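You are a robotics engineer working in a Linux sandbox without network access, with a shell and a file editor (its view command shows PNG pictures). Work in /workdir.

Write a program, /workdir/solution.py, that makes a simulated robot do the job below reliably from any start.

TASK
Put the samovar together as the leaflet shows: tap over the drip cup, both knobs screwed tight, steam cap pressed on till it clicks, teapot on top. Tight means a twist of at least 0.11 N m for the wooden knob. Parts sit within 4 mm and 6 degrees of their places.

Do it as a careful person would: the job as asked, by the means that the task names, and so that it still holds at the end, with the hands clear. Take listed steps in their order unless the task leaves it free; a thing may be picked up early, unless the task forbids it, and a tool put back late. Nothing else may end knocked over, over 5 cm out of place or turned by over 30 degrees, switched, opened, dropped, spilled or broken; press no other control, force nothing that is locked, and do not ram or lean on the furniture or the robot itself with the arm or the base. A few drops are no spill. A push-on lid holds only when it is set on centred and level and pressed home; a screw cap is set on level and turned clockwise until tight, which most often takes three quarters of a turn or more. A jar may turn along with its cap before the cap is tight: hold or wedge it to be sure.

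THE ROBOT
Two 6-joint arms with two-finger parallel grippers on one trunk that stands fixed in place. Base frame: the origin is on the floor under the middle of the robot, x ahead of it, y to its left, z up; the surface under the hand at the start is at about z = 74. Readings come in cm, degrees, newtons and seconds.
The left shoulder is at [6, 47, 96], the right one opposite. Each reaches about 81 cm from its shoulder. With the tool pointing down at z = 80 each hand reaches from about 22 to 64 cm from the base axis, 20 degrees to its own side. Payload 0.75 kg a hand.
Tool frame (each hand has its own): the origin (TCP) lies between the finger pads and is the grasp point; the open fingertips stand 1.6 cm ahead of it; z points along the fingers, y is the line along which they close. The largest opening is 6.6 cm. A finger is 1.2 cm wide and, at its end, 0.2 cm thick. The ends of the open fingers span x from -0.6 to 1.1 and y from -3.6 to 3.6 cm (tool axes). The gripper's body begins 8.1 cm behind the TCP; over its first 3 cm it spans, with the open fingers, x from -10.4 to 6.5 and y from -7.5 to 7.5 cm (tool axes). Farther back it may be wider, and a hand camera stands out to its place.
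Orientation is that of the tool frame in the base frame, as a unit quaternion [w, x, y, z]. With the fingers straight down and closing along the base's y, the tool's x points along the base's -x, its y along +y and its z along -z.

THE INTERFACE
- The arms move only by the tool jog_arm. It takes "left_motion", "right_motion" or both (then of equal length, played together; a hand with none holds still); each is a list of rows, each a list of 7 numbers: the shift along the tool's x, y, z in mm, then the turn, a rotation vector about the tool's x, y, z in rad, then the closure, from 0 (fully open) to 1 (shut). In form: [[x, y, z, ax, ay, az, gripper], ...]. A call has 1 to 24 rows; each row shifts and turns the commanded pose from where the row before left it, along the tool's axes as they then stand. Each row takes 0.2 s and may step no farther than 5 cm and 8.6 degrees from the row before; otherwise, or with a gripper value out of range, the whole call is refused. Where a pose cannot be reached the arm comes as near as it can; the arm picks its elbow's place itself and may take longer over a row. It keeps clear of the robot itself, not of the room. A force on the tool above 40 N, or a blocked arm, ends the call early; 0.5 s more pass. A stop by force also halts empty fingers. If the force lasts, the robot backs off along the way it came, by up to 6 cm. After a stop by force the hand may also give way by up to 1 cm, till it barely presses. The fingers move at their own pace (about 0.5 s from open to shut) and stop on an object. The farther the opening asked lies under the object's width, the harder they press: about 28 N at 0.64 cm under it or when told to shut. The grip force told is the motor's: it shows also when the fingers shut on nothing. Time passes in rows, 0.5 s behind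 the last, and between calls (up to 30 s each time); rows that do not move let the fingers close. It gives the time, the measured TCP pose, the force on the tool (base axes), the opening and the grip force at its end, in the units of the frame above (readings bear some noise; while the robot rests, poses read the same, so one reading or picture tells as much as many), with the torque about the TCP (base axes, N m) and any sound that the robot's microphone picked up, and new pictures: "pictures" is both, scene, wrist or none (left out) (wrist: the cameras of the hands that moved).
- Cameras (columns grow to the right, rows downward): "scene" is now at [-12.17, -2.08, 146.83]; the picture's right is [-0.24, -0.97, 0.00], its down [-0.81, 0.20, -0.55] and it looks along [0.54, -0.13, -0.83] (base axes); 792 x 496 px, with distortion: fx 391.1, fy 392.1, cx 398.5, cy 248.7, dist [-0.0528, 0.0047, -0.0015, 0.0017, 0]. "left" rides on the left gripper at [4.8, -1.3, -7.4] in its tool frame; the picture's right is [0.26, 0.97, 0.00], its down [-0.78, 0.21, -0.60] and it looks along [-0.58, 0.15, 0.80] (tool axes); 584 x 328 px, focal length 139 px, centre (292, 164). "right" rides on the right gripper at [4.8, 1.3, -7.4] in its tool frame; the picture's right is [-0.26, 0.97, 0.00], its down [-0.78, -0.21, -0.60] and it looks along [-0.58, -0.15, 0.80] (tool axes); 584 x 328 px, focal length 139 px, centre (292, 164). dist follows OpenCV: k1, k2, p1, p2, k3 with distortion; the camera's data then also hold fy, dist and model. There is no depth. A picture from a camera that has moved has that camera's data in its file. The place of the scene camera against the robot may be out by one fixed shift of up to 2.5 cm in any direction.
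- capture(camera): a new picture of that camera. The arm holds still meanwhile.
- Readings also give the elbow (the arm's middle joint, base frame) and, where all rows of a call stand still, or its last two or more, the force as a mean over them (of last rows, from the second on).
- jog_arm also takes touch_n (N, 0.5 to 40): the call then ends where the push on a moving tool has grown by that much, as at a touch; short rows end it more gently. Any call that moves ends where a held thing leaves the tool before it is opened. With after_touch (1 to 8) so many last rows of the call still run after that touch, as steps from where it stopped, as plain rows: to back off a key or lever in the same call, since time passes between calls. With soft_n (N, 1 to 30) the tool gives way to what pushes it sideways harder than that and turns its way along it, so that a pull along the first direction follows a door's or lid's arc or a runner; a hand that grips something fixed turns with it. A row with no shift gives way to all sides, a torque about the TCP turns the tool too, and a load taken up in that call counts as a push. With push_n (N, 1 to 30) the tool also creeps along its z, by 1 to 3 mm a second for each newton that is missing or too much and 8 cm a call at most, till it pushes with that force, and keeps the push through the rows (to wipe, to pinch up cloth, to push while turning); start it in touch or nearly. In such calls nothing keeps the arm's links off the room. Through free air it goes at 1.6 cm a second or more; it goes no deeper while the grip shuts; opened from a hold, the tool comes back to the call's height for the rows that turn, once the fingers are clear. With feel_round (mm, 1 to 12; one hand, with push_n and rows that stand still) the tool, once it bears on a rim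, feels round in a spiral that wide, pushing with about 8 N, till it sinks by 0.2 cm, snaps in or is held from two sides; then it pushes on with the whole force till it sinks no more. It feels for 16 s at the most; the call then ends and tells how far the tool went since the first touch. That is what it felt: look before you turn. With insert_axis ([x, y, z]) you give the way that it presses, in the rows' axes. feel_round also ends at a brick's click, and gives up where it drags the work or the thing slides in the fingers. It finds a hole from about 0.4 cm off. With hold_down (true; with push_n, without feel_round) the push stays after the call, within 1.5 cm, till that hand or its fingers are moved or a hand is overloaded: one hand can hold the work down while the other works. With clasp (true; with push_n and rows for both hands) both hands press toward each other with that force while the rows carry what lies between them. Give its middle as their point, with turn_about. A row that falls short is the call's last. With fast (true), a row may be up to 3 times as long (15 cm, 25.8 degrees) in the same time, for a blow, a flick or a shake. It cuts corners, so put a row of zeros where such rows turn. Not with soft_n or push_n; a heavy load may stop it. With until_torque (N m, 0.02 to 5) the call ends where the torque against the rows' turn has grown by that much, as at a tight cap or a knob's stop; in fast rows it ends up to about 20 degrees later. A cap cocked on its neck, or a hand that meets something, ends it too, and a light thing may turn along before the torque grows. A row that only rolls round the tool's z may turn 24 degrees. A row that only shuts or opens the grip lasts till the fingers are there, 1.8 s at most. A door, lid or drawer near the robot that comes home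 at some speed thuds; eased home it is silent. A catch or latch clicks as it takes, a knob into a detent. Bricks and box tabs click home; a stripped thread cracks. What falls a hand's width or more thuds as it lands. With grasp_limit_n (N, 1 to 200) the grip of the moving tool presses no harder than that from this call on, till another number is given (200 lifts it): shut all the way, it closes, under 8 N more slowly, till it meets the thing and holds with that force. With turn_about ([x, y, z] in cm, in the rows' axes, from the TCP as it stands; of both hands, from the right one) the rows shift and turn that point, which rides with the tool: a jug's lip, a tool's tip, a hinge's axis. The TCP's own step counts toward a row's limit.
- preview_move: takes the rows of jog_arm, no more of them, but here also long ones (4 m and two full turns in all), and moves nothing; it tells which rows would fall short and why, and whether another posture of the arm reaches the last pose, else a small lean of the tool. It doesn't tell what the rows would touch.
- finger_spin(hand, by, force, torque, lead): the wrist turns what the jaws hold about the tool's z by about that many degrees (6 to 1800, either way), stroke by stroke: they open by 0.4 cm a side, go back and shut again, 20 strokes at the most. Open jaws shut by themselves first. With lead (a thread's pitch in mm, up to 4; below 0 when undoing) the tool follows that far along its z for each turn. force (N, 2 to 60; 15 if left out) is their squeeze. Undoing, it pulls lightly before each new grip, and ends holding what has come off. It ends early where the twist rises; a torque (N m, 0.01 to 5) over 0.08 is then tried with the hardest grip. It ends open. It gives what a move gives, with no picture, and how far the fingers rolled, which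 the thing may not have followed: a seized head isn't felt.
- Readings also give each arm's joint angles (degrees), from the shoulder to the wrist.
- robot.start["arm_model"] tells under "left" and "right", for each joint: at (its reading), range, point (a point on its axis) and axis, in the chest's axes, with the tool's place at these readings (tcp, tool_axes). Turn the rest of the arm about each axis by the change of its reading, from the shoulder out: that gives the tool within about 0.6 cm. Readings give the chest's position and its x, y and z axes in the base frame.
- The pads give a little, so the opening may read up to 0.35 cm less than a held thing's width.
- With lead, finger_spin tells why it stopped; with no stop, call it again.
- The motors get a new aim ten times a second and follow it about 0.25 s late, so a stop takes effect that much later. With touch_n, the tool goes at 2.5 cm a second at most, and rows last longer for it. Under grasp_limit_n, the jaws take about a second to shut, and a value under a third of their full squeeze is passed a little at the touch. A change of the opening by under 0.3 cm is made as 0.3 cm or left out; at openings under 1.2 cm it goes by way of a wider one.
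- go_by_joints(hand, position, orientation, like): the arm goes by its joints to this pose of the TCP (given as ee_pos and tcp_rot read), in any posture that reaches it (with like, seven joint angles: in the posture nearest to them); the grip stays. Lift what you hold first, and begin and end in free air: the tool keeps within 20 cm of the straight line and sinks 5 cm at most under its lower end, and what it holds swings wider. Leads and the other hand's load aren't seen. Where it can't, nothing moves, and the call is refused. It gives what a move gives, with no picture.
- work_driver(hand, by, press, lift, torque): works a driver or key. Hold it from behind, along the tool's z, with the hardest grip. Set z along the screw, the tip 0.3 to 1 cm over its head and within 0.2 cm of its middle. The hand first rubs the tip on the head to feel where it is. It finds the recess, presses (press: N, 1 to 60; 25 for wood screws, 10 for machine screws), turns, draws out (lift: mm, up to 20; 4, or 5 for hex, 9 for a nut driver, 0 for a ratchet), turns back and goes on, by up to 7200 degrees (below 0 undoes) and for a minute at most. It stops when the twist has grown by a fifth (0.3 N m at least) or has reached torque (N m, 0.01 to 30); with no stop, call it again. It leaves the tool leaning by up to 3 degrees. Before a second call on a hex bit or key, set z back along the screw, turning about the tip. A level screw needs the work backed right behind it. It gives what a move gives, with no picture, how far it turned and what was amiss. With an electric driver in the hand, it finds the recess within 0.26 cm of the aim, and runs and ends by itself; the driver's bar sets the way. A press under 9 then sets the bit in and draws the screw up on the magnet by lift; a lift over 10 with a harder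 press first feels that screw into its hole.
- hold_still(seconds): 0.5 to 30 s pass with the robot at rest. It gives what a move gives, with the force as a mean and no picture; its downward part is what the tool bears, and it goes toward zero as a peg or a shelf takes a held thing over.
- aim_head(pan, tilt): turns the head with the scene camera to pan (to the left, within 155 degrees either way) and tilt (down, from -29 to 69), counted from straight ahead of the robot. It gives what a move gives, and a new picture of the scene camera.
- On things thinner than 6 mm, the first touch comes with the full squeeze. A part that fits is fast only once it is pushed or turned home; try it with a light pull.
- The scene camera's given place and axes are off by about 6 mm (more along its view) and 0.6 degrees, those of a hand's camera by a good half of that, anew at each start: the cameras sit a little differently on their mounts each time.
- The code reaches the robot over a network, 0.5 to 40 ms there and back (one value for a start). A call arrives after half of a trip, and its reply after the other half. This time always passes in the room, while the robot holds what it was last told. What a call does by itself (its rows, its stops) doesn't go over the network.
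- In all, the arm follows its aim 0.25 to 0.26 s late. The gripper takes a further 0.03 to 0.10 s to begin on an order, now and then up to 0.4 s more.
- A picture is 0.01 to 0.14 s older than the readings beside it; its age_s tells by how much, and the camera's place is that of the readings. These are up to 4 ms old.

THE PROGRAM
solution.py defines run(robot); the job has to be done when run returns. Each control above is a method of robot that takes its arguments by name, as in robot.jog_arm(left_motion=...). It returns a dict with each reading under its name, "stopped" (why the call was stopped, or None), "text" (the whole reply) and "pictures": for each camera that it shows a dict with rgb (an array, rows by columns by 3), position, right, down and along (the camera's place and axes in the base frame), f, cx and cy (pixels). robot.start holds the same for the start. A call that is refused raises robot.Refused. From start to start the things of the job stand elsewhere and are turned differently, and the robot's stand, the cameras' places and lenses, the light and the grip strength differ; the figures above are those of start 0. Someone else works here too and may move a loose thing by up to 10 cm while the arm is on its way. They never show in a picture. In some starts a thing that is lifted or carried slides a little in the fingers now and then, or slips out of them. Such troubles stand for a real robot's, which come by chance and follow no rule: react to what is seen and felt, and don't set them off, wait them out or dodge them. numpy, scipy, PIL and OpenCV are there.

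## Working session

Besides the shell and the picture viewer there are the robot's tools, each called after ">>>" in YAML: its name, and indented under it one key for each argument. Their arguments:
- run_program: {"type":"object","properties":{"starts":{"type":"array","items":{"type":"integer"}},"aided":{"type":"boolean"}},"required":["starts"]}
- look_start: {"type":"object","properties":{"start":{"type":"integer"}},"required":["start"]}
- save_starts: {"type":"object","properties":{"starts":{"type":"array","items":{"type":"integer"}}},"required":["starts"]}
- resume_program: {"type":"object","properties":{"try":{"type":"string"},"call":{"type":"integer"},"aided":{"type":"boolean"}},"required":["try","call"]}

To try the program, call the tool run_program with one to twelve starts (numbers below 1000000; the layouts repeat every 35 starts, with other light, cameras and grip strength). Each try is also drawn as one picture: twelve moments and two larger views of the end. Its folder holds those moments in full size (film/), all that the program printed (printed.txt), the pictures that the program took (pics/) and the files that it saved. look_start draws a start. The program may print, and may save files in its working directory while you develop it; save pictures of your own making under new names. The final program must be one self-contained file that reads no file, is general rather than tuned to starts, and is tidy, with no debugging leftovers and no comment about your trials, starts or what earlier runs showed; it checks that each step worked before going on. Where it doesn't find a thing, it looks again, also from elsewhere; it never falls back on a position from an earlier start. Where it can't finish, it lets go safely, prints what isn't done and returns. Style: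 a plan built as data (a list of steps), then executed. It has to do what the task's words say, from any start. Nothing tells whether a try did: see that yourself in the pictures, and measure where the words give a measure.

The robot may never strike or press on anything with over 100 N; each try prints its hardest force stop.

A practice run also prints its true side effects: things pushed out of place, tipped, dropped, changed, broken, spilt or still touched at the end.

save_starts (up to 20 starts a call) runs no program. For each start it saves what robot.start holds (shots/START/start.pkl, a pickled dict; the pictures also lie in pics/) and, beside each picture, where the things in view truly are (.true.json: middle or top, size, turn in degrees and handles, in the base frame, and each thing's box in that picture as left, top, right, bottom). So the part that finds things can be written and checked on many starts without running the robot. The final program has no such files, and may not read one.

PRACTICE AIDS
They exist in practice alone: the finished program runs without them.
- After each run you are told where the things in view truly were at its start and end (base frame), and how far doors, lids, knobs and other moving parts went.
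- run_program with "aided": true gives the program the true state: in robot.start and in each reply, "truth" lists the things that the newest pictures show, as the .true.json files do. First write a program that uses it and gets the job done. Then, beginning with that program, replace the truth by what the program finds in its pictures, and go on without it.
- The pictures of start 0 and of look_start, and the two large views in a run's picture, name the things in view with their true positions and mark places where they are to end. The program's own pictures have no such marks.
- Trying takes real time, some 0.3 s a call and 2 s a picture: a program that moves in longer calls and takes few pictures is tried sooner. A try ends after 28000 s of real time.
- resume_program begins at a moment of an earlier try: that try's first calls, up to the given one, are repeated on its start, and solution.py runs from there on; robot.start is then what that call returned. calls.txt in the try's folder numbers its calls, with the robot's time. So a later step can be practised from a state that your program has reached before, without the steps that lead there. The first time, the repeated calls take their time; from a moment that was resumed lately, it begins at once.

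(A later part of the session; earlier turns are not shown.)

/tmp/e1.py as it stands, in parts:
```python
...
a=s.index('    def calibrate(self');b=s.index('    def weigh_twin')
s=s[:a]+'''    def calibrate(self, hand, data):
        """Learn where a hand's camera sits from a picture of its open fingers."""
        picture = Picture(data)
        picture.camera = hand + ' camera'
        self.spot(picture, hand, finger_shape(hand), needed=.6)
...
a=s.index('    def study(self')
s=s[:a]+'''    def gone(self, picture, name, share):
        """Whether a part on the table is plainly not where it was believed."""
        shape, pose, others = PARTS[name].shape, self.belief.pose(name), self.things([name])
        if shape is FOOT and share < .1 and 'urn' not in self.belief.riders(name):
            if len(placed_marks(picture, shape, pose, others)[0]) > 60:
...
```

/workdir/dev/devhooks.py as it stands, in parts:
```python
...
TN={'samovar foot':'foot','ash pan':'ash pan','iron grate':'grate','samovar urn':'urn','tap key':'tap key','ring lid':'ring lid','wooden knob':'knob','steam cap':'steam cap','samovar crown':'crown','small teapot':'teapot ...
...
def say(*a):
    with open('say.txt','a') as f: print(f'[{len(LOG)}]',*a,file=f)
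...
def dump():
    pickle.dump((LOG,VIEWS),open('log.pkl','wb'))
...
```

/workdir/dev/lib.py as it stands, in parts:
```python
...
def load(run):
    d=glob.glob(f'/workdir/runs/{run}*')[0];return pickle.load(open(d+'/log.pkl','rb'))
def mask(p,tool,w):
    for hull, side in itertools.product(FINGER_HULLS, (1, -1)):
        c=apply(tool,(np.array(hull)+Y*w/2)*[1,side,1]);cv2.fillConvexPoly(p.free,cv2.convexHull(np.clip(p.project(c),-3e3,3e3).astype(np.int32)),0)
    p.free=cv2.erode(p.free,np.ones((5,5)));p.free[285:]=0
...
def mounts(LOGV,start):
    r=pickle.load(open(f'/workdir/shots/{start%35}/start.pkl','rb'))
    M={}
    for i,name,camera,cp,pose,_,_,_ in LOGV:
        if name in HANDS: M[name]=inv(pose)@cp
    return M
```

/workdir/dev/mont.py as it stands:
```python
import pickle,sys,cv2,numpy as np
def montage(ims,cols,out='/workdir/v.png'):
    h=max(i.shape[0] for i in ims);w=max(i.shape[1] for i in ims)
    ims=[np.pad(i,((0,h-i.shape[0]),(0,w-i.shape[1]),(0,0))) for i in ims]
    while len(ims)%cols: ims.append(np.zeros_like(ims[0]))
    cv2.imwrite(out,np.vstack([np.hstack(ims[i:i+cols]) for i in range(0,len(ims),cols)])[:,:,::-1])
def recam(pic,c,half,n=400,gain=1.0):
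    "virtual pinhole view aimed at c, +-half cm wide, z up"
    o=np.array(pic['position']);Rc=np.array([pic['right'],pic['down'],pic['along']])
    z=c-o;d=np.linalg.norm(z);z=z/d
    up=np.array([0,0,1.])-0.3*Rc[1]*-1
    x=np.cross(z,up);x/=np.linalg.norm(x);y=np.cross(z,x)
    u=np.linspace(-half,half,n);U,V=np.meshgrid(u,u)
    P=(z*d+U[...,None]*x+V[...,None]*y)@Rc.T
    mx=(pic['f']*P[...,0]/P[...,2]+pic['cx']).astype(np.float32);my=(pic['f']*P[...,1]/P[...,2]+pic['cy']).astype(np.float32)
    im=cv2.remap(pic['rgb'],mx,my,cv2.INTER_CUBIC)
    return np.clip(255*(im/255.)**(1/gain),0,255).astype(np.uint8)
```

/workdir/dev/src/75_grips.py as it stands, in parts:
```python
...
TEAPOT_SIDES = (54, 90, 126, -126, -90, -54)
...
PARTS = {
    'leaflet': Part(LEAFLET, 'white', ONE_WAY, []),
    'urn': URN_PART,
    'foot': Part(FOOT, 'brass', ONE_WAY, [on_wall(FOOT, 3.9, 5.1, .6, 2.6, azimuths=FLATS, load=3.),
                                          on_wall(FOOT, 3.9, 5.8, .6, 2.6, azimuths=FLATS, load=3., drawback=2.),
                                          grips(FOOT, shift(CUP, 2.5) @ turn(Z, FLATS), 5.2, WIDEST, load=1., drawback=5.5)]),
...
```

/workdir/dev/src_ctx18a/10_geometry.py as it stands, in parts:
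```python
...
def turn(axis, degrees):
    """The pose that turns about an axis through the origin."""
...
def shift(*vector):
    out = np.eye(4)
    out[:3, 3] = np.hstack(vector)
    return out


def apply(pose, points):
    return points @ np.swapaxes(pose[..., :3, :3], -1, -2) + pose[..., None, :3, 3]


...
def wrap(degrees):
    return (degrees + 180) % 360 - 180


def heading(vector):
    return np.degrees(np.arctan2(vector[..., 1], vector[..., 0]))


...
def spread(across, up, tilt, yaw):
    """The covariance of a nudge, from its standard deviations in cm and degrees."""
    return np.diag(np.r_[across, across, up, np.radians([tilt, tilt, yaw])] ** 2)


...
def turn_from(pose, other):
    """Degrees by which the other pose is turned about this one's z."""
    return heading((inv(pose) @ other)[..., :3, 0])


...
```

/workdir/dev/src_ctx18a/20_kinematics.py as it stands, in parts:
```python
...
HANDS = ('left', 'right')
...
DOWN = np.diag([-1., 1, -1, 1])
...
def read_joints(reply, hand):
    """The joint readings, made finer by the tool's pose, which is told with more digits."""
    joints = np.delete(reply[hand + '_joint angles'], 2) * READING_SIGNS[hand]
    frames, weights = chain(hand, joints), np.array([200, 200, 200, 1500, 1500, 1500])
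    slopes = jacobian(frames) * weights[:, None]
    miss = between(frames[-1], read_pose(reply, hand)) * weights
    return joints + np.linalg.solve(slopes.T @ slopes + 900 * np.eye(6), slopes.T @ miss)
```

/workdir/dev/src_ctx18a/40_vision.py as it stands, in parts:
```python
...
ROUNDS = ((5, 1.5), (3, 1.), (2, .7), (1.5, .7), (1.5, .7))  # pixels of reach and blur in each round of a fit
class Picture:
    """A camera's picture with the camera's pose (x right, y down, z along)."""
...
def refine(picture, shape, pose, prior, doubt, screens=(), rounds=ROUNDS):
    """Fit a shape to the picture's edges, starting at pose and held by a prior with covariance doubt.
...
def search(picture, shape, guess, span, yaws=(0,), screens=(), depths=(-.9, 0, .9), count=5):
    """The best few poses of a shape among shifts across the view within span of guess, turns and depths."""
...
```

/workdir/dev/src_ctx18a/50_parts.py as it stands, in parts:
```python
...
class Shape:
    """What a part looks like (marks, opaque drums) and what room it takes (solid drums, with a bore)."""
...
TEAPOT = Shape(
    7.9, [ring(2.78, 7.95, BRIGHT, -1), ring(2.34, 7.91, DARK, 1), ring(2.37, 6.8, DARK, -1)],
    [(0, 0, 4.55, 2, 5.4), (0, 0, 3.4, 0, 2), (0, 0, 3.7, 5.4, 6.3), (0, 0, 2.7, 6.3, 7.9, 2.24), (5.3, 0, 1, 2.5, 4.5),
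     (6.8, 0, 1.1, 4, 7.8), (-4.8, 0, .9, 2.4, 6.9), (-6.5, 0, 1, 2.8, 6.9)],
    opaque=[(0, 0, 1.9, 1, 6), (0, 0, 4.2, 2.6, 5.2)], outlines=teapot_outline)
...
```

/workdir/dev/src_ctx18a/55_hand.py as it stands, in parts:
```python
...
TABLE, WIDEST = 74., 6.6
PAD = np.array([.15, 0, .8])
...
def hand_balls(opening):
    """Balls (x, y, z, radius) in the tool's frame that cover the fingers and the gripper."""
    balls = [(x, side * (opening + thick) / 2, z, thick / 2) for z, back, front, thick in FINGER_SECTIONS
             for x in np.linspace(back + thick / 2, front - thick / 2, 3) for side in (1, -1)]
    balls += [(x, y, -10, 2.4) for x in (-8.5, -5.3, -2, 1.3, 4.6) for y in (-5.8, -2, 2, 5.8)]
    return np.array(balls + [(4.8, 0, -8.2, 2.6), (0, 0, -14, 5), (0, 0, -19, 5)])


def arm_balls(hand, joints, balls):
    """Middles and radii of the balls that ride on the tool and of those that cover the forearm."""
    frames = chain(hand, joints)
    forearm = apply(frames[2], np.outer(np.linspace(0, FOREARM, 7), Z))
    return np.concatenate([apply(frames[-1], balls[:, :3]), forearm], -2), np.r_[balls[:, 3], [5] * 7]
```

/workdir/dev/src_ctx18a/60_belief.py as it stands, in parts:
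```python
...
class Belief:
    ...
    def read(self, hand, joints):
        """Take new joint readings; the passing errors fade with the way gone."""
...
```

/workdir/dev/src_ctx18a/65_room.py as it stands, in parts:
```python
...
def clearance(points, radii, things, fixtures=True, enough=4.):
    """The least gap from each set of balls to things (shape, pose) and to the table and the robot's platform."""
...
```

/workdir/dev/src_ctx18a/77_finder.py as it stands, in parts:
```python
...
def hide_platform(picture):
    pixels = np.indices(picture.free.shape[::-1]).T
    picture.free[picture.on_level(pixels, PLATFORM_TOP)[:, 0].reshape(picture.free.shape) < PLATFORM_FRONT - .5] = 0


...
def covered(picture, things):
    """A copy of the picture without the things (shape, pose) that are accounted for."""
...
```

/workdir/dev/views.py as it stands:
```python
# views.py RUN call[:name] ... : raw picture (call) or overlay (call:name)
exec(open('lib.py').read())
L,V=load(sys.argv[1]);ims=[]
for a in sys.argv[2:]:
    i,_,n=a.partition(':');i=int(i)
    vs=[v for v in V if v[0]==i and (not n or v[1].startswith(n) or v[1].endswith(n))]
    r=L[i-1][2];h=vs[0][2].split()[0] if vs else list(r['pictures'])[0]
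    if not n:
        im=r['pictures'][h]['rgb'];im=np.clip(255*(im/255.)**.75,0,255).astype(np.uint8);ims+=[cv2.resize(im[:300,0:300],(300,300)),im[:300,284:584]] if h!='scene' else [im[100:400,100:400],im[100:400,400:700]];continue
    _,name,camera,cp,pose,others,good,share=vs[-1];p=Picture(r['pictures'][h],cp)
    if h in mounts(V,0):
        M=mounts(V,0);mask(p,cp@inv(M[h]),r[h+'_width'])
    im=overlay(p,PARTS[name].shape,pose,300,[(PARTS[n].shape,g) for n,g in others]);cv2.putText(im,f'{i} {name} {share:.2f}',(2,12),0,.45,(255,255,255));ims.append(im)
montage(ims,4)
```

View /workdir/v.png

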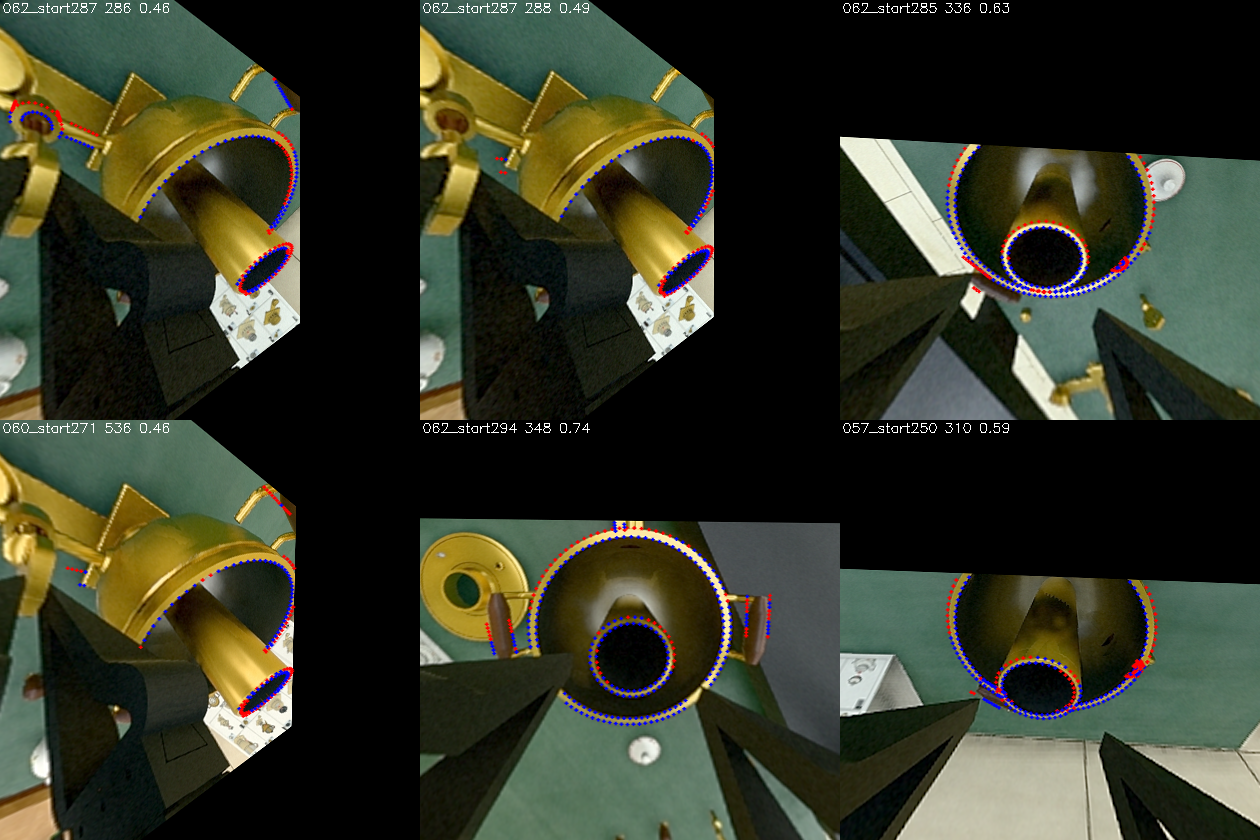

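```bash
cd /workdir/dev; cat > yd.py <<'E'
exec(open('lib.py').read())
rng=np.random.default_rng(int(sys.argv[1]));D=[]
runs=sorted(glob.glob('/workdir/runs/057_*')+glob.glob('/workdir/runs/060_*')+glob.glob('/workdir/runs/062_*'))[int(sys.argv[1])::2]
for d in runs:
    L,V=pickle.load(open(d+'/log.pkl','rb'));M=mounts(V,0);done=set()
    for i,name,camera,cp,pose,others,good,share in V:
        if name not in ('urn','teapot') or share<.33 or (i,name) in done: continue
        done.add((i,name));r=L[i-1][2];h=camera.split()[0]
        t=[t for t in r.get('truth',[]) if TN.get(t['name'])==name]
        if not t or t[0]['tilt']>10 or h not in r['pictures'] or (name=='teapot' and rng.random()<.4): continue
        p=Picture(r['pictures'][h],cp)
        if h in M: mask(p,cp@inv(M[h]),r[h+'_width'])
        hide_platform(p)
        balls=[b for hand in HANDS if hand!=h for b in zip(*arm_balls(hand,read_joints(r,hand),hand_balls(WIDEST)))]
        p=covered(p,[(Shape(0,[],[(0,0,q,-q,q)]),shift(m)) for m,q in balls])
        sc=[(PARTS[n].shape,g) for n,g in others];S=PARTS[name].shape
        true=pose@turn(Z,wrap(t[0]['yaw']-heading(pose[:3,0])))
        for off in (rng.normal(0,.8),rng.choice([-1,1])*rng.uniform(5,14)):
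            prior=true@turn(Z,off)
            fits=[refine(p,S,s,s,spread(.15,.15,.5,2),sc,ROUNDS[1:4]) for s in prior@turn(Z,range(-16,17,4))]
            F=np.array([(turn_from(true,f[0]),f[2],f[3]) for f in fits]);B={}
            for c in (.3,.2,.15,.1,0):
                k=(F[:,2]*(F[:,1]-c)).argmax()
                if k not in B:
                    b=fits[k][0];B[k]=[refine(p,S,s,s,spread(.15,.15,.5,.05),sc,ROUNDS[1:])[2:] for s in (b,b@turn(Z,off-F[k,0]))] if abs(off-F[k,0])>3 else None
            D.append((d[-12:],i,name,h,off,F,B))
    del L,V
pickle.dump(D,open(f'/tmp/yd{sys.argv[1]}.pkl','wb'))
E
export OMP_NUM_THREADS=1 OPENBLAS_NUM_THREADS=1; time (python3 yd.py 0 & python3 yd.py 1; wait)
```

```text
real	7m16.752s
user	13m37.239s
sys	0m7.130s
```

```bash
cd /workdir/dev; awk -F'[][]' '$2>=835 && $2<=880' /workdir/runs/062_start289/say.txt | grep -E "teapot  |LEG|TROUBLE|STOP|SOUND|locate|twin" | cut -c1-190 | head -50
```

```text
[836]     spot teapot      ok  d51 sh0.81 n182/182 sur0.3 [-0.    0.04  0.01] [-0.1 -0.2  0.1] true-fit [-0.16  0.15 -0.07] yaw 1 tilt 0
[848]     spot teapot      ok  d52 sh0.83 n114/112 sur0.1 [0.01 0.   0.04] [ 0.  -0.1 -0. ] true-fit [-0.17  0.18 -0.1 ] yaw 1 tilt 0
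[848] LEG crown right cost 0.7 True [ 58. -30.  74.] -> [37.  1. 95.] yaw -13 lean 0 tilt 20
```

```bash
cd /workdir/dev; cat > yq.py <<'E'
import pickle,numpy as np,collections
D=pickle.load(open('/tmp/yd0.pkl','rb'))+pickle.load(open('/tmp/yd1.pkl','rb'))
rules={'share':lambda a,b,c:(a[0]-b[0])*min(a[1],b[1]),'merit':lambda a,b,c:(a[0]-c)*a[1]-(b[0]-c)*b[1],
 'both':lambda a,b,c:min((a[0]-b[0])*min(a[1],b[1]),a[0]*a[1]-b[0]*b[1]),
 'two':lambda a,b,c:min((a[0]-.3)*a[1]-(b[0]-.3)*b[1],a[0]*a[1]-b[0]*b[1])}
for name in ('urn','teapot'):
  E=[d for d in D if d[2]==name];print(name,len(E)//2)
  for c in (.3,.2,.15,.1,0):
    out=[]
    R=collections.Counter()
    for j,(run,i,_,h,off,F,B) in enumerate(E):
        m=F[:,2]*(F[:,1]-c);k=m.argmax();plain=m.max()>m[abs(F[:,0]-F[k,0])>3].max(initial=0)+4
        if not plain: continue
        right=abs(F[k,0])<3;moved=j%2
        if not moved: R['plain',right]+=1
        if B[k]:
            for n,f in rules.items():
                if f(*B[k],c)>6: R[n,moved,right]+=1
    print(c,'plain ok/wrong',R['plain',True],R['plain',False],*[f"| {n}: false {R[n,0,False]} found {R[n,1,True]} wrong {R[n,1,False]}" for n in rules])
E
python3 yq.py;  awk -F'[][]' '$2>=880 && $2<=925' /workdir/runs/062_start289/say.txt | grep -E "teapot  |LEG|TROUBLE|STOP|SOUND|locate|twin" | cut -c1-170 | head -50
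```

```text
urn 1858
0.3 plain ok/wrong 966 23 | share: false 7 found 920 wrong 16 | merit: false 14 found 947 wrong 17 | both: false 5 found 841 wrong 12 | two: false 12 found 875 wrong 13
0.2 plain ok/wrong 992 33 | share: false 6 found 919 wrong 18 | merit: false 17 found 989 wrong 22 | both: false 4 found 853 wrong 18 | two: false 13 found 901 wrong 21
0.15 plain ok/wrong 973 50 | share: false 5 found 901 wrong 28 | merit: false 30 found 968 wrong 36 | both: false 4 found 846 wrong 28 | two: false 14 found 892 wrong 33
0.1 plain ok/wrong 932 72 | share: false 4 found 876 wrong 36 | merit: false 51 found 942 wrong 47 | both: false 4 found 836 wrong 35 | two: false 15 found 881 wrong 41
0 plain ok/wrong 818 157 | share: false 4 found 802 wrong 59 | merit: false 124 found 871 wrong 90 | both: false 4 found 791 wrong 57 | two: false 14 found 833 wrong 67
teapot 841
0.3 plain ok/wrong 633 10 | share: false 4 found 624 wrong 4 | merit: false 5 found 633 wrong 4 | both: false 4 found 620 wrong 4 | two: false 5 found 629 wrong 4
0.2 plain ok/wrong 640 10 | share: false 4 found 628 wrong 4 | merit: false 5 found 643 wrong 4 | both: false 4 found 622 wrong 4 | two: false 5 found 635 wrong 4
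0.15 plain ok/wrong 642 11 | share: false 4 found 625 wrong 4 | merit: false 5 found 641 wrong 4 | both: false 4 found 619 wrong 4 | two: false 5 found 632 wrong 4
0.1 plain ok/wrong 642 11 | share: false 4 found 626 wrong 4 | merit: false 7 found 642 wrong 7 | both: false 4 found 620 wrong 4 | two: false 5 found 633 wrong 5
0 plain ok/wrong 639 14 | share: false 4 found 617 wrong 5 | merit: false 10 found 633 wrong 10 | both: false 4 found 612 wrong 5 | two: false 5 found 625 wrong 6
[885] LEG teapot right cost 1.0 True [ 37. -37.  74.] -> [37.  1. 98.] yaw -88 lean 0 tilt 30
[892]     spot teapot      ok  d19 sh0.76 n186/191 sur0.5 [-0.13  0.04 -0.01] [0.  0.2 0.3] true-fit [-0.05  0.14 -0.05] yaw 0 tilt 0
[894]     spot teapot      ok  d16 sh0.79 n174/173 sur0.1 [-0.    0.05 -0.  ] [ 0.1 -0.   0.1] true-fit [-0.17  0.12 -0.06] yaw 1 tilt 0
[900]     spot teapot      ok  d15 sh0.71 n147/146 sur0.1 [-0.02 -0.01 -0.  ] [-0.2  0.1  0.3] true-fit [-0.08  0.23  0.06] yaw 1 tilt 1
[901] STOPPED jog_arm stopped in row 9 (right hand): the held thing left the tool; the commanded pose is now the measured one
[901] TROUBLE the right arm was stopped: stopped in row 9 (right hand): the held thing left the tool; the commanded pose is now the measured one
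[907]     locate 0.75 0.36 [ 46.02 -36.49  74.  ]
[907]     locate 0.77 0.43 [ 48.47 -34.25  76.69]
[907]     locate 0.72 0.37 [ 48.07 -33.87  76.7 ]
[907]     locate 0.76 0.45 [ 45.15 -40.25  76.68]
[907]     locate 0.79 0.48 [ 48.45 -34.25  76.7 ]
[907]     locate 0.74 0.41 [ 48.49 -34.27  76.69]
[907]     locate 0.80 0.44 [ 48.07 -33.93  76.66]
[907]     spot teapot      ok  d100 sh0.39 n171/159 sur0.5 [ 0.3  -0.37 -0.  ] [-0.1 -0.1 -9.2] true-fit [ 0.22 -2.99  2.69] yaw 53 tilt 106
[908]     spot teapot      ok  d100 sh0.47 n173/169 sur0.5 [ 0.05 -0.09 -0.  ] [ 6.4  4.1 -4.8] true-fit [ 0.19 -2.93  2.69] yaw 59 tilt 106
[908]     twin teapot 56.25461763690936
[908] LEG teapot right cost 7.0 False [ 49. -35.  77.] -> [ 50. -34.  74.] yaw 132 lean 0 tilt 54
[911]     spot teapot      BAD d20 sh0.22 n155/155 sur2.4 [0.16 0.23 0.02] [-0.1 -0.4 -1.2] true-fit [ 0.06 -3.2   2.67] yaw 60 tilt 106
[911]     spot teapot      BAD d20 sh0.28 n159/154 sur1.6 [-0.32  1.29 -0.04] [ 0.3  0.3 16.4] true-fit [ 0.53 -4.25  2.73] yaw 43 tilt 106
[911]     spot teapot      BAD d20 sh0.21 n156/154 sur4.1 [0.2  0.26 0.07] [-0.5 -0.5 -1.4] true-fit [ 0.02 -3.23  2.62] yaw 60 tilt 106
[911]     locate 0.70 0.21 [ 45.47 -36.69  74.05]
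[911]     locate 0.72 0.28 [ 44.76 -32.68  76.69]
[911]     locate 0.62 0.23 [ 42.35 -37.84  76.7 ]
[911]     locate 0.70 0.20 [ 42.35 -37.78  76.75]
[911]     locate 0.75 0.27 [ 44.37 -32.61  76.71]
[911]     locate 0.60 0.27 [ 42.68 -37.07  76.67]
[911]     locate 0.76 0.25 [ 46.02 -39.58  76.67]
[911]     spot teapot      BAD d18 sh0.28 n155/149 sur0.4 [0.39 0.07 0.03] [-0.2  0.1 -7.5] true-fit [ 4.21 -5.05  2.66] yaw -17 tilt 106
[911] TROUBLE the teapot has moved
[915]     spot teapot      BAD d97 sh0.27 n134/138 sur0.3 [-0.29 -0.42 -0.  ] [-0.   0.   6.9] true-fit [ 4.89 -4.56  2.69] yaw -31 tilt 106
[916]     spot teapot      BAD d97 sh0.27 n134/139 sur0.3 [-0.28 -0.4  -0.01] [-0.   0.   6.7] true-fit [ 4.88 -4.58  2.69] yaw -31 tilt 106
[916] LEG teapot right cost 18.3 False [ 44. -33.  77.] -> [ 58. -13.  74.] yaw -121 lean 0 tilt 30
[919]     spot teapot      BAD d20 sh0.29 n157/174 sur0.7 [-0.77 -0.84 -0.02] [ 0.1  0.1 10.8] true-fit [ 5.37 -4.15  2.71] yaw -35 tilt 106
[919]     spot teapot      BAD d20 sh0.28 n158/174 sur0.4 [-0.77 -0.84 -0.02] [ 0.1  0.1 10.9] true-fit [ 5.38 -4.14  2.71] yaw -35 tilt 106
[919]     spot teapot      BAD d20 sh0.29 n157/174 sur0.7 [-0.77 -0.84 -0.02] [ 0.1  0.1 10.8] true-fit [ 5.37 -4.15  2.71] yaw -35 tilt 106
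[919]     locate 0.75 0.21 [ 45.19 -36.8   74.05]
[919]     locate 0.81 0.30 [ 44.68 -39.95  76.75]
[919]     locate 0.71 0.34 [ 45.65 -33.15  76.71]
[919]     locate 0.80 0.24 [ 46.98 -33.54  76.72]
[919]     locate 0.77 0.36 [ 44.76 -39.95  76.74]
[919]     locate 0.73 0.33 [ 46.54 -33.38  76.7 ]
[919]     locate 0.80 0.26 [ 47.01 -33.65  76.67]
[919]     spot teapot      BAD d19 sh0.29 n153/151 sur0.4 [-0.03 -0.05  0.1 ] [-0.3 -0.1  1.2] true-fit [4.24 2.4  2.59] yaw -170 tilt 106
[919] TROUBLE the teapot has moved
[923]     spot teapot      BAD d99 sh0.36 n184/187 sur0.2 [-0.37  0.    0.01] [-0.  -0.  -6.4] true-fit [4.58 2.35 2.68] yaw -163 tilt 106
[923] LEG teapot right cost 18.3 False [ 45. -40.  77.] -> [ 50. -34.  74.] yaw 132 lean 0 tilt 30
```

```bash
cd /workdir/dev; cat > t_.py <<'E'
import glob,re,pickle
import numpy as np
for f in sorted(glob.glob('/workdir/runs/0[456][0-9]_start*/say.txt')):
    if int(f.split('/')[3][:3]) not in (40,43,51,57,60,62): continue
    step=''
    for l in open(f):
        if 'STEP' in l: step=l.split('STEP')[1].split(' t ')[0]
        m=re.match(r'\[(\d+)\]\s+spot (urn)\s+ok\s+(d\d+ sh\S+ n\S+) sur\S+ \[(.*?)\] \[(.*?)\] true-fit \[(.*?)\] yaw (\S+) tilt (\S+)',l)
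        if m:
            j=float(m.group(5).split()[2]);e=float(m.group(7))
            if abs(j)>4 and abs(e)<4 and int(m.group(1))>20: print(f.split('/')[3][-3:],step,m.group(1),m.group(3),j,e,end=' | ')
print()
D=pickle.load(open('/tmp/yd0.pkl','rb'))+pickle.load(open('/tmp/yd1.pkl','rb'))
for j,(run,i,name,h,off,F,B) in enumerate(D):
    m=F[:,2]*(F[:,1]-.3);k=m.argmax();lead=m.max()-m[abs(F[:,0]-F[k,0])>3].max(initial=0)
    if j%2==0 and lead>4 and B[k] and abs(F[k,0])>3:
        a,b=B[k]
        if (a[0]-b[0])*min(a[1],b[1])>6: print(run,i,name,h,F[k,0].round(1),'lead',lead.round(1),np.round(a,2),np.round(b,2),round((a[0]-b[0])*min(a[1],b[1]),1),round(a[0]*a[1]-b[0]*b[1],1))
E
python3 t_.py; python3 views.py 062_start289 911 919
```

```text
223  tap key 334 d26 sh0.56 n147/152 8.3 -1.0 | 229  urn 299 d83 sh0.75 n364/364 -7.7 1.0 | 245  first knob 553 d31 sh0.70 n96/95 4.7 1.0 | 246  steam cap 800 d28 sh0.52 n87/94 6.5 1.0 | 246  steam cap 803 d84 sh0.53 n177/150 5.4 2.0 | 255  steam cap 758 d26 sh0.47 n75/81 4.5 -2.0 | 275  first knob 458 d30 sh0.62 n51/33 4.8 -1.0 | 285  urn 379 d84 sh0.68 n363/363 15.2 0.0 | 287  tap key 315 d84 sh0.70 n363/296 -14.6 0.0 | 294  urn 298 d29 sh0.65 n247/230 10.8 -3.0 | 294  urn 306 d22 sh0.58 n147/155 8.2 -1.0 | 294  urn 332 d80 sh0.78 n364/364 7.2 -1.0 | 
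060_start269 34 urn left -4.3 lead 9.1 [ 0.46 85.  ] [ 0.21 95.  ] 21.8 19.7
060_start275 7 urn left -4.9 lead 17.9 [  0.65 310.  ] [  0.52 324.  ] 38.2 30.9
062_start287 7 urn left -4.2 lead 57.1 [  0.75 316.  ] [  0.57 316.  ] 57.8 57.8
062_start295 7 urn left 4.7 lead 67.2 [  0.78 223.  ] [  0.47 224.  ] 69.4 69.0
057_start237 14 teapot right -4.9 lead 29.7 [  0.84 125.  ] [  0.59 131.  ] 30.8 27.2
057_start252 7 urn left -4.0 lead 47.2 [  0.71 309.  ] [  0.53 311.  ] 55.9 54.8
057_start252 298 teapot left 8.1 lead 12.7 [  0.7 148. ] [  0.61 142.  ] 13.2 17.4
060_start272 14 teapot right -4.4 lead 30.8 [  0.89 125.  ] [  0.6 134. ] 36.7 31.3
060_start272 644 urn left 3.8 lead 5.6 [ 0.55 92.  ] [  0.46 103.  ] 8.5 3.5
060_start274 386 teapot right 4.9 lead 6.4 [ 0.67 71.  ] [ 0.58 69.  ] 6.8 8.2
060_start276 393 urn left -18.8 lead 5.7 [  0.45 168.  ] [  0.38 197.  ] 11.9 1.0
```

View /workdir/v.png

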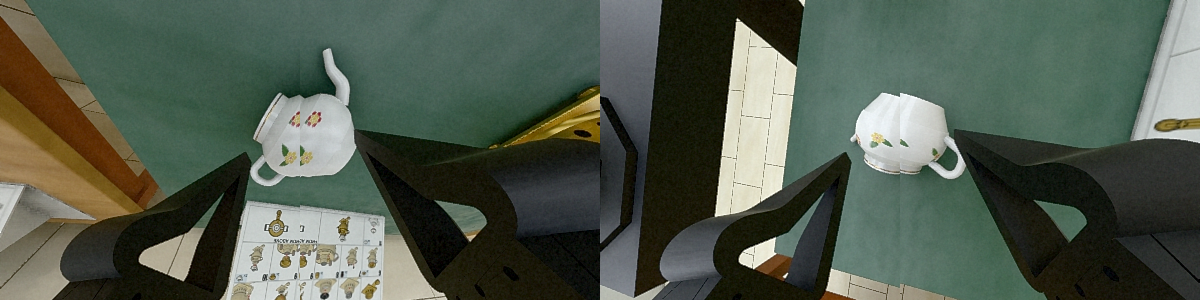

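```bash
cd /workdir/dev; cat src/65_room.py | sed -n '/^class Route/,$p'; sed -n '/def travel/,/def glide/p' src/70_arm.py; cat slips.py
```

```text
class Route:
    """Ways for an arm, with the balls and the load (N) on its tool, from one set of joint angles to another among things.

    A way is a list of stretches, each a row of joint angles that the arm passes without a halt.
    """

    def __init__(self, hand, start, goal, balls, load, things):
        self.hand, self.start, self.goal, self.balls, self.load, self.things = hand, start, goal, balls, load, things
        self.ends = chain(hand, np.array([start, goal]))[-1]
        self.end_gaps = clearance(*arm_balls(hand, np.array([start, goal]), balls), things, enough=2.5) - .3
        self.shortfalls = {}

    def needed(self, joints):
        """The gap to keep; less near an end that has less."""
        distances = norm(chain(self.hand, joints)[-1][..., None, :3, 3] - self.ends[:, :3, 3], axis=-1)
        return np.minimum((self.end_gaps + .3 * distances).min(-1), 2.5)

    def shortfall(self, start, end):
        key = start.tobytes() + end.tobytes()
        if key not in self.shortfalls:
            joints = np.linspace(start, end, int(abs((end - start) * JOINT_SWEEP).sum() / 1.5) + 2)
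            self.shortfalls[key] = (self.needed(joints) - clearance(*arm_balls(self.hand, joints, self.balls), self.things)).max(initial=0)
        return self.shortfalls[key]

    def short_way(self):
        """The shortest clear way with at most one corner over each end; None if there is none."""
        def corners(tool):
            inward = unit((SHOULDERS[self.hand] - tool[:3, 3]) * [1, 1, 0])
            tools = [shift(inward * back + Z * up) @ tool for up in (0, 4, 8, 13, 19, 26) for back in (0, 4, 10, 18)]
            return [[]] + [[corner] for corner in solve(self.hand, np.array(tools[1:])) if leeway(corner) > -3]

        paths = [[self.start, *first, *second, self.goal] for first, second in itertools.product(*map(corners, self.ends))]
        paths.sort(key=lambda path: norm(np.diff(path, axis=0) * JOINT_SWEEP, axis=1).sum() + 3 * len(path))
        best, least = None, .7
        for path in paths:
            legs = list(zip(path, path[1:]))
            if least and all(self.shortfall(*leg) < least for leg in legs[::2] + legs[1::2]):
                best, least = [np.linspace(*leg, 9) for leg in legs], max(self.shortfall(*leg) for leg in legs)
        return best

    def safe_way(self, risk):
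        """The clear way with the least risk, which is told for tool poses; if it can, it keeps the load from tipping."""
        steps = strides(chain(self.hand, np.linspace(self.start, self.goal, 9))[-1])
        shares = np.linspace(0, 1, int(max(norm(steps[:, :2].sum(0)) / 3, norm(steps[:, 3:], axis=1).sum() / .2)) + 3)
        first, last = self.ends
        *_, sine, cosine = Rotation.from_matrix(last[:3, :3] @ first[:3, :3].T).as_quat()
        twist = np.degrees(steps[:, 5].sum())
        twist += wrap(np.degrees(2 * np.arctan2(sine, cosine)) - twist)
        tipping = between(first, turn(Z, -twist) @ last)
        level = np.array([turn(Z, twist * share) @ nudge(first, tipping * share) for share in shares])
        for tools in (level, chain(self.hand, np.linspace(self.start, self.goal, len(shares)))[-1]):
            path = self.thread(tools, risk)
            if len(path) and all(self.shortfall(*leg) < .7 for leg in zip(path, path[1:])):
                say('  safe way', tools is level)  #dev
                return [path]
        say('  NO safe way')  #dev
        return None

    def thread(self, tools, risk):
        """The joint angles of the cheapest way through a grid of places round the straight line, with the tool turned as in tools."""
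        first, last = self.ends[:, :3, 3]
        count = int(abs(last[2] - first[2]) / 3) + 2
        levels = np.sort(np.r_[np.linspace(first[2], last[2], count), max(first[2], last[2]) + np.arange(3, 19, 3)])
        sideways = np.outer(np.arange(-15, 16, 3), turn(Z, heading(last - first))[:3, 1])
        grid = np.tile(tools[:, None, None], (1, len(sideways), len(levels), 1, 1))
        grid[..., :3, 3] = np.linspace(first, last, len(tools))[:, None, None] + sideways[:, None]
        grid[..., 2, 3] = levels
        joints = solve(self.hand, grid)
        costs = np.ravel([risk(poses) + self.crowding(angles) for poses, angles in zip(grid, joints)])
        cells, joints = np.indices(grid.shape[:3]).reshape(3, -1).T, joints.reshape(-1, 6)
        pairs = cKDTree(cells).query_pairs(1.8, output_type='ndarray')
        pairs = pairs[np.isfinite(costs[pairs]).all(1) & (np.ptp(joints[pairs], axis=1).max(1) < 40)]
        graph = csr_matrix((costs[pairs].sum(1) * norm(np.ptp(cells[pairs], axis=1), axis=1), pairs.T), (len(costs),) * 2)
        source, target = (norm(grid - end, axis=(-1, -2)).argmin() for end in self.ends)
        onward, nodes = csgraph.dijkstra(graph, False, target, True)[1], [source]
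        while onward[nodes[-1]] >= 0:
            nodes.append(onward[nodes[-1]])
        path = joints[nodes]
        path[1:-1] = (path[:-2] + 2 * path[1:-1] + path[2:]) / 4
        return path if len(path) > 1 else []

    def crowding(self, joints):
        """What speaks against these joint angles for their nearness to things, to the joints' limits and to the shoulder's."""
        balls, needed, slack = arm_balls(self.hand, joints, self.balls), self.needed(joints), leeway(joints)
        spare, ends = clearance(*balls, self.things, False, 6) - needed, np.array([self.start, self.goal])
        strength = torques(self.hand, ends, self.load)[:, 1].max(initial=MOST_TORQUE) - torques(self.hand, joints, self.load)[..., 1]
        free = (spare > 0) & (clearance(*balls, []) > needed - .4) & (slack > leeway(ends).min(initial=0) - 3) & (strength > -.05)
        return np.where(free, 12 * np.exp(-spare.clip(0) / 1.2) + 3 * np.exp(-slack.clip(0) / 5) + 3 * np.exp(-strength.clip(0) / .3), np.inf)
    def travel(self, stretches):
        """Pass along rows of joint readings, easing in and out of each."""
        if self.adrift:
            self.jump(self.aim)
        for stretch in stretches:
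            gone = np.r_[0, row_counts(self.hand, stretch).cumsum()]
            rows = int(gone[-1] * (3 if self.load > HEAVY else 1.5)) + 2
            pieces = rows // 24 + 1
            for piece in range(pieces):
                marks = gone[-1] * (piece + eased(min(rows // pieces + 1, 23))) / pieces
                self.follow(np.array([np.interp(marks, gone, angles) for angles in stretch.T]).T)

    def glide(self, tool, pace=.8, free=True):
import glob,re,pickle
TN={'teapot':'small teapot','urn':'samovar urn','teapot lid':'small teapot lid','crown':'samovar crown','ring lid':'ring lid','ash pan':'ash pan','grate':'iron grate'}
for f in sorted(glob.glob('/workdir/runs/0[3-6]*/say.txt')):
    s=open(f).read();E=[];last=None
    if 'STEP ash pan' not in s: continue
    for l in s.split('\n'):
        m=re.match(r'\[\d+\] (LEG|SLIDE) (.*?) (left|right)',l)
        if m: last=m.groups()
        if 'STOPPED' in l and 'left the tool' in l and last and last[1] in TN: E.append((int(l.split()[0][1:-1]),last[1]))
    if not E: continue
    try: L,V=pickle.load(open(f.replace('say.txt','log.pkl'),'rb'))
    except Exception: print(f,'no log');continue
    for i,n in E:
        g=lambda k:[(t['centre'],t['tilt']) for t in L[min(k,len(L))-1][2].get('truth',[]) if t['name']==TN[n]]
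        print(f.split('/')[3],i,n,*g(i-1),'->',*g(i+3),'OK' if 'put together' in open(f.replace('say.txt','printed.txt')).read() else 'FAIL')
    del L,V
```

```bash
cd /workdir/dev; cat > t_.py <<'E'
import glob,re,pickle
import numpy as np
for f in sorted(glob.glob('/workdir/runs/0[3-6]*/say.txt')):
    s=open(f).read();E=[];last=None
    if 'STEP ash pan' not in s: continue
    for l in s.split('\n'):
        m=re.match(r'\[\d+\] (LEG|SLIDE) (.*?) (left|right)',l)
        if m: last=m.groups()
        if 'STOPPED' in l and 'left the tool' in l and last and last[1] in ('teapot','urn'): E.append((int(l.split()[0][1:-1]),last[1],re.search(r'row (\d+)',l).group(1)))
    if not E: continue
    try: L,V=pickle.load(open(f.replace('say.txt','log.pkl'),'rb'))
    except Exception: print(f,'no log');continue
    for i,n,row in E:
        h='left' if 'left hand' in L[i-1][2]['stopped'] else 'right'
        g=lambda k:[(t['centre'],t['tilt']) for t in L[min(k,len(L))-1][2].get('truth',[]) if t['name'].endswith(n)]
        print(f.split('/')[3],i,n,'row',row,L[i-2][2][h+'_ee_pos'],L[i-1][2][h+'_ee_pos'],*g(i-1),'->',*g(i+3),'OK' if 'put together' in open(f.replace('say.txt','printed.txt')).read() else 'FAIL')
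    del L,V
E
python3 t_.py; grep -l "STEP teapot lid" /workdir/runs/0[3-6]*/say.txt | wc -l; sed -n '1,/def travel/p' src/70_arm.py
```

```text
/workdir/runs/031_start150/say.txt no log
034_start160 800 teapot row 5 [45.96, -41.83, 85.91] [46.18, -41.83, 92.19] ([46.0, -42.0, 81.0], 0) -> ([41.4, -39.7, 78.1], 67) FAIL
034_start169 267 urn row 10 [57.67, 24.25, 93.57] [51.87, 16.28, 97.73] ([59.9, 27.4, 86.0], 0) -> ([54.1, 27.8, 81.8], 42) FAIL
035_start172 33 urn row 17 [56.15, 25.56, 93.56] [52.41, 27.87, 93.92] ([55.2, 28.9, 86.2], 1) -> ([53.6, 31.2, 82.9], 0) OK
035_start172 338 urn row 19 [53.09, 27.53, 93.56] [55.4, 16.33, 94.9] ([53.7, 31.0, 85.9], 1) -> ([57.8, 20.0, 82.9], 0) OK
035_start187 32 urn row 18 [60.16, 25.87, 93.47] [56.24, 27.55, 94.14] ([62.8, 28.4, 85.7], 0) -> ([57.6, 30.8, 82.9], 0) OK
036_start182 813 teapot row 3 [37.02, -41.51, 82.45] [37.02, -41.51, 82.45] ([36.3, -41.7, 77.9], 0) -> ([44.1, -20.0, 91.9], 15) FAIL
036_start193 1229 teapot row 3 [36.07, -45.1, 82.47] [36.14, -45.01, 82.49] ([36.5, -45.6, 77.9], 0) -> ([47.8, -23.6, 95.3], 4) FAIL
039_start207 1109 teapot row 5 [36.3, 4.19, 106.97] [36.35, 4.09, 110.3] ([36.2, 3.8, 102.4], 0) -> ([36.2, 3.7, 102.3], 0) FAIL
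040_start211 797 teapot row 5 [43.15, -44.23, 82.42] [42.98, -44.09, 85.42] ([43.5, -43.7, 78.0], 0) -> ([43.1, -43.7, 77.9], 0) OK
051_start237 271 urn row 13 [52.39, 41.78, 93.73] [47.7, 29.19, 95.57] ([52.7, 38.4, 85.7], 0) -> ([48.7, 30.5, 82.9], 0) OK
057_start256 32 urn row 14 [49.9, 28.66, 92.69] [49.41, 28.83, 93.89] ([51.5, 32.0, 84.9], 1) -> ([49.8, 32.4, 82.9], 0) OK
060_start271 1208 teapot row 13 [48.65, -17.61, 96.62] [38.68, 0.99, 113.16] ([48.8, -17.3, 91.8], 0) -> ([51.6, -33.6, 78.2], 67) FAIL
062_start289 901 teapot row 9 [36.36, -37.04, 85.21] [48.37, -23.93, 93.4] ([36.7, -36.8, 80.7], 1) -> ([45.4, -36.3, 78.3], 106) FAIL
104
# ---------------------------------------------------------------- arm

SAG = np.array([0, -.1, -.5, -.1, .17, 0])  # degrees by which each joint rests off its aim
FRICTION = np.array([.15, .23, .3, .2, .15, .2])  # degrees by which it trails its aim
SAG_PER_TORQUE = np.array([0, .19, .29, .5, .3, 0])
FRICTION_PER_TORQUE = np.array([0, .09, .02, 0, 0, 0])
HEAVY = 4.5  # N of load from which the arm goes slowly, and bears no more while it slides a thing
BEARING = 14.  # N of upward force that tell of a touch, whatever the friction
JUMP = np.array([.07, .1, .12, .16, .14, .12])  # scatter of the place where a joint sticks again


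class Trouble(Exception):
    """Something went wrong that a new try may mend."""


class Arm:
    """Moves one arm, making up for the sag and the friction of its joints."""

    def __init__(self, hand, call, belief):
        self.hand, self.call, self.belief = hand, call, belief
        self.closure = self.load = self.upthrust = 0.
        self.lose_aim()

    @property
    def joints(self):
        return self.belief.joints[self.hand]

    @property
    def tool(self):
        return self.belief.pose(self.hand)

    def aims_for(self, wanted, ways=0):
        """The aims that bring the joints to these readings from the sides given, or hold them there."""
        strain = torques(self.hand, wanted, self.load)
        friction = np.diff(self.lags, axis=0)[0] / 2 + FRICTION_PER_TORQUE * abs(strain)
        return wanted - self.lags.mean(0) - SAG_PER_TORQUE * strain + ways * friction

    def lose_aim(self):
        """After a stop the commanded pose is known only roughly, and the lags learnt on the way may be wrong."""
        self.aim, self.adrift = self.joints, True
        self.lags = np.array([SAG - FRICTION, SAG + FRICTION])

    def jump(self, joints):
        """Command these joints outright; only for free air."""
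        tool = chain(self.hand, joints)[-1]
        self.call('go_by_joints', hand=self.hand, position=tool[:3, 3].tolist(),
                  orientation=np.roll(Rotation.from_matrix(tool[:3, :3]).as_quat(), 1).tolist(),
                  like=np.insert(joints * READING_SIGNS[self.hand], 2, 0).tolist())
        self.aim, self.adrift = joints, False

    def send(self, aims, **options):
        """Play one row for each set of joint aims, or several where that is too far for one."""
        aims = np.vstack([self.aim, np.clip(aims, *END_STOPS)])
        counts = 1 + (row_counts(self.hand, aims) / 1.2 * np.diff(aims, axis=0)[:, :5].any(1)).astype(int)
        aims = np.vstack([np.linspace(start, end, count + 1)[1:] for start, end, count in zip(aims, aims[1:], counts)])
        for piece in np.array_split(aims, np.ceil(len(aims) / 24)):
            tools = chain(self.hand, np.vstack([self.aim, piece]))[-1]
            steps = inv(tools[:-1]) @ tools[1:]
            rows = np.c_[steps[:, :3, 3] * 10, Rotation.from_matrix(steps[:, :3, :3]).as_rotvec(), [self.closure] * len(steps)]
            reply = self.call('jog_arm', **{self.hand + '_motion': rows.tolist()}, **options)
            self.aim, self.upthrust = piece[-1], reply.get(self.hand + '_mean force', reply[self.hand + '_contact_force'])[2]
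            if reply['stopped'] or 'out of reach' in reply['text']:
                self.lose_aim()
                raise Trouble(f"the {self.hand} arm was stopped: {reply['stopped'] or 'out of reach'}")
        return reply

    def follow(self, wanted, moving=None, free=True):
        """Pass through these joint readings, a row each. In free air the lags are learnt from the outcome."""
        steps = np.diff(np.vstack([self.joints, wanted]), axis=0)
        way = abs(steps).sum(0)
        ways = np.sign(steps) * (way > .1 if moving is None else moving)
        aims = self.aims_for(wanted, ways)
        self.send(np.vstack([aims, aims[-1]]))
        if free:
            miss = np.clip(self.joints - wanted[-1], -2, 2) * .7
            self.lags += miss * np.array([ways[-1] > 0, ways[-1] < 0]) + miss * (way > 3) * np.array([ways[-1] < 0, ways[-1] > 0])
            band = np.clip(np.diff(self.lags, axis=0)[0] / 2, .3 * FRICTION, 2 * FRICTION + .3)
            self.lags = np.where(ways[-1] > 0, self.lags[0] + band, self.lags[1] - band) + np.array([-band, band])

    def travel(self, stretches):
```

```bash
cd /workdir/dev; cat > t_.py <<'E'
exec(open('lib.py').read())
balls=hand_balls(WIDEST)
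for z,pad in ((7.7,PAD),(7.8,PAD),(7.8,np.array([.15,0,1.]))):
  print(z,pad)
  for az in TEAPOT_SIDES:
    print(az,[(t,float(clearance(apply(turn(Z,az)@shift(0,0,z)@turn(Y,t)@DOWN@shift(-pad),balls[:,:3]),balls[:,3],[(TEAPOT,np.eye(4))],False).round(2))) for t in (-130,-115,-100,-85,-70,70,85,100,115,130)])
E
python3 t_.py | sed -n '1,4p;8,11p;15,18p'; cat potf.py; cat potl.py; cat potd.py
```

```text
7.7 [0.15 0.   0.8 ]
54 [(-130, -1.52), (-115, -1.39), (-100, -1.06), (-85, -0.43), (-70, 0.37), (70, -0.79), (85, -0.88), (100, -0.92), (115, -1.36), (130, -1.85)]
90 [(-130, -0.88), (-115, -0.2), (-100, 0.03), (-85, 0.14), (-70, 0.25), (70, 0.19), (85, 0.06), (100, -0.03), (115, -0.36), (130, -0.74)]
126 [(-130, -1.87), (-115, -1.39), (-100, -0.9), (-85, -0.87), (-70, -0.35), (70, 0.08), (85, -0.92), (100, -1.14), (115, -1.47), (130, -1.56)]
7.8 [0.15 0.   0.8 ]
54 [(-130, -1.52), (-115, -1.39), (-100, -1.06), (-85, -0.4), (-70, 0.47), (70, -0.7), (85, -0.88), (100, -0.92), (115, -1.42), (130, -1.95)]
90 [(-130, -0.97), (-115, -0.17), (-100, 0.06), (-85, 0.22), (-70, 0.33), (70, 0.27), (85, 0.14), (100, -0.0), (115, -0.36), (130, -0.74)]
126 [(-130, -1.87), (-115, -1.39), (-100, -0.9), (-85, -0.87), (-70, -0.28), (70, 0.18), (85, -0.82), (100, -1.14), (115, -1.47), (130, -1.56)]
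7.8 [0.15 0.   1.  ]
54 [(-130, -1.59), (-115, -1.26), (-100, -1.04), (-85, -0.31), (-70, 0.51), (70, -0.64), (85, -0.9), (100, -0.9), (115, -1.34), (130, -1.83)]
90 [(-130, -0.8), (-115, -0.09), (-100, 0.13), (-85, 0.28), (-70, 0.38), (70, 0.38), (85, 0.21), (100, 0.06), (115, -0.25), (130, -0.67)]
126 [(-130, -1.75), (-115, -1.29), (-100, -0.89), (-85, -0.9), (-70, -0.18), (70, 0.25), (85, -0.81), (100, -1.07), (115, -1.4), (130, -1.53)]
exec(open('lib.py').read())
from PIL import Image
D={d[:2]:d for d in pickle.load(open('potd.pkl','rb'))};ims=[]
for key in (('271',1215),('271',1232),('271',1276),('160',805),('160',813),('169',273),('169',288),('169',275),('236',132),('236',162)):
    _,_,nm,h,data,cp,free,t,O=D[key];p=Picture(data,cp);p.free=free;S=PARTS[nm].shape;F=[]
    for yaw in range(0,360,15):
        for roll in range(0,360,15):
            P=shift(t['centre'])@turn(Z,yaw)@turn(Y,t['tilt'])@turn(Z,roll)@shift(TOFF[nm])@shift(0,0,-TH[nm]/2)
            if abs(wrap(heading(P[:3,0])-t['yaw']))<13: F.append(refine(p,S,P,P,spread(.7,.2,3,10)))
    P,_,sh,n=max(F,key=lambda f:f[2]);yaw=heading(P[:3,2]);roll=turn_from(turn(Z,yaw)@turn(Y,lean(P)),P)
    print(key,f'sh {sh:.2f} n {n} lean {lean(P):.1f} yaw {yaw:.0f} roll {roll:.0f} z {P[2,3]-74:.2f}');ims.append(overlay(p,S,P,240))
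Image.fromarray(np.vstack([np.hstack(ims[:5]),np.hstack(ims[5:])])).save('/workdir/v.png')
for n in ('teapot','urn'):
    g=PARTS[n].grips[0];print(n,g.rise,{a:sorted({round(180-lean(t)) for t in g.tools if round(heading(t[:3,1]))%360==a}) for a in FLATS[:6]})
exec(open('lib.py').read())
import time
D={d[:2]:d for d in pickle.load(open('potd.pkl','rb'))}
def say(*a): OUT.append(a[1])
def go(key,p,nm,O,mid,span):
    global OUT
    OUT=[];t0=time.time();part=PARTS[nm]
    f=locate(covered(p,[(PARTS[n].shape,q) for n,q in O]),tones(p),part,part.rests+part.falls,mid,span)
    P=f and f[1];print(key,f and f'lean {lean(P):.0f} yaw {heading(P[:3,2]):.0f} roll {turn_from(turn(Z,heading(P[:3,2]))@turn(Y,lean(P)),P):.0f}',*[f'{sum(map(float,o.split())):.2f}' for o in OUT],f'{time.time()-t0:.0f}s',flush=True)
for key in (('271',1215),('271',1232),('271',1283),('160',805),('169',273),('169',288),('169',275),('236',132),('236',162)):
    _,_,nm,h,data,cp,free,t,O=D[key];p=Picture(data,cp);p.free=free;go(key,p,nm,O,(50,0),66)
for run in ('060_start270','060_start274'):
    L,V=load(run);v=[v for v in V if v[2]=='scene camera' and v[0]==4][-1];p=Picture(L[3][2]['pictures']['scene'],v[3]);hide_platform(p)
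    for nm in ('teapot','urn'): go(run,p,nm,[(n,q) for n,q in v[5] if n!=nm],(50,0),66)
exec(open('lib.py').read())
from PIL import Image
D=[];ims=[]
for run,tn,nm in (('060_start271','small teapot','teapot'),('034_start160','small teapot','teapot'),('034_start169','samovar urn','urn'),('057_start236','samovar urn','urn')):
    L,V=load(run);seen=set();M=mounts(V,0);k=0
    for v in V[::-1]:
        i,name,camera,cp,pose,others,good,share=v
        if i in seen or i<5: continue
        seen.add(i);h=camera.split()[0];r=L[i-1][2]
        t=[t for t in r.get('truth',[]) if t['name']==tn]
        if not t or t[0]['tilt']<30 or h not in r['pictures']: continue
        p=Picture(r['pictures'][h],cp)
        if h in M: mask(p,cp@inv(M[h]),r[h+'_width'])
        hide_platform(p)
        if not p.sees(p.project(np.array([t[0]['centre']])))[0]: continue
        O=[(n,q) for n,q in others+[(name,pose)] if n!=nm and n in PARTS]
        D.append((run[-3:],i,nm,h,r['pictures'][h],cp,p.free,t[0],O))
    del L,V
D.sort(key=lambda d:d[:2]);pickle.dump(D,open('potd.pkl','wb'))
for run in ('271','160','169','236'):
    S=[d for d in D if d[0]==run];print(run,S and S[-1][7],[(d[1],round(norm(d[5][:3,3]-d[7]['centre']))) for d in S])
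    S.sort(key=lambda d:norm(d[5][:3,3]-d[7]['centre']));row=[]
    for k in np.linspace(0,len(S)-1,5).astype(int):
        d=S[k];sh=PARTS[d[2]].shape;row.append(overlay(Picture(d[4],d[5]),Shape(0,[np.zeros((0,13))],sh.solid),shift(d[7]['centre']),240))
    ims.append(np.hstack(row))
Image.fromarray(np.vstack(ims)).save('/workdir/v.png')
```

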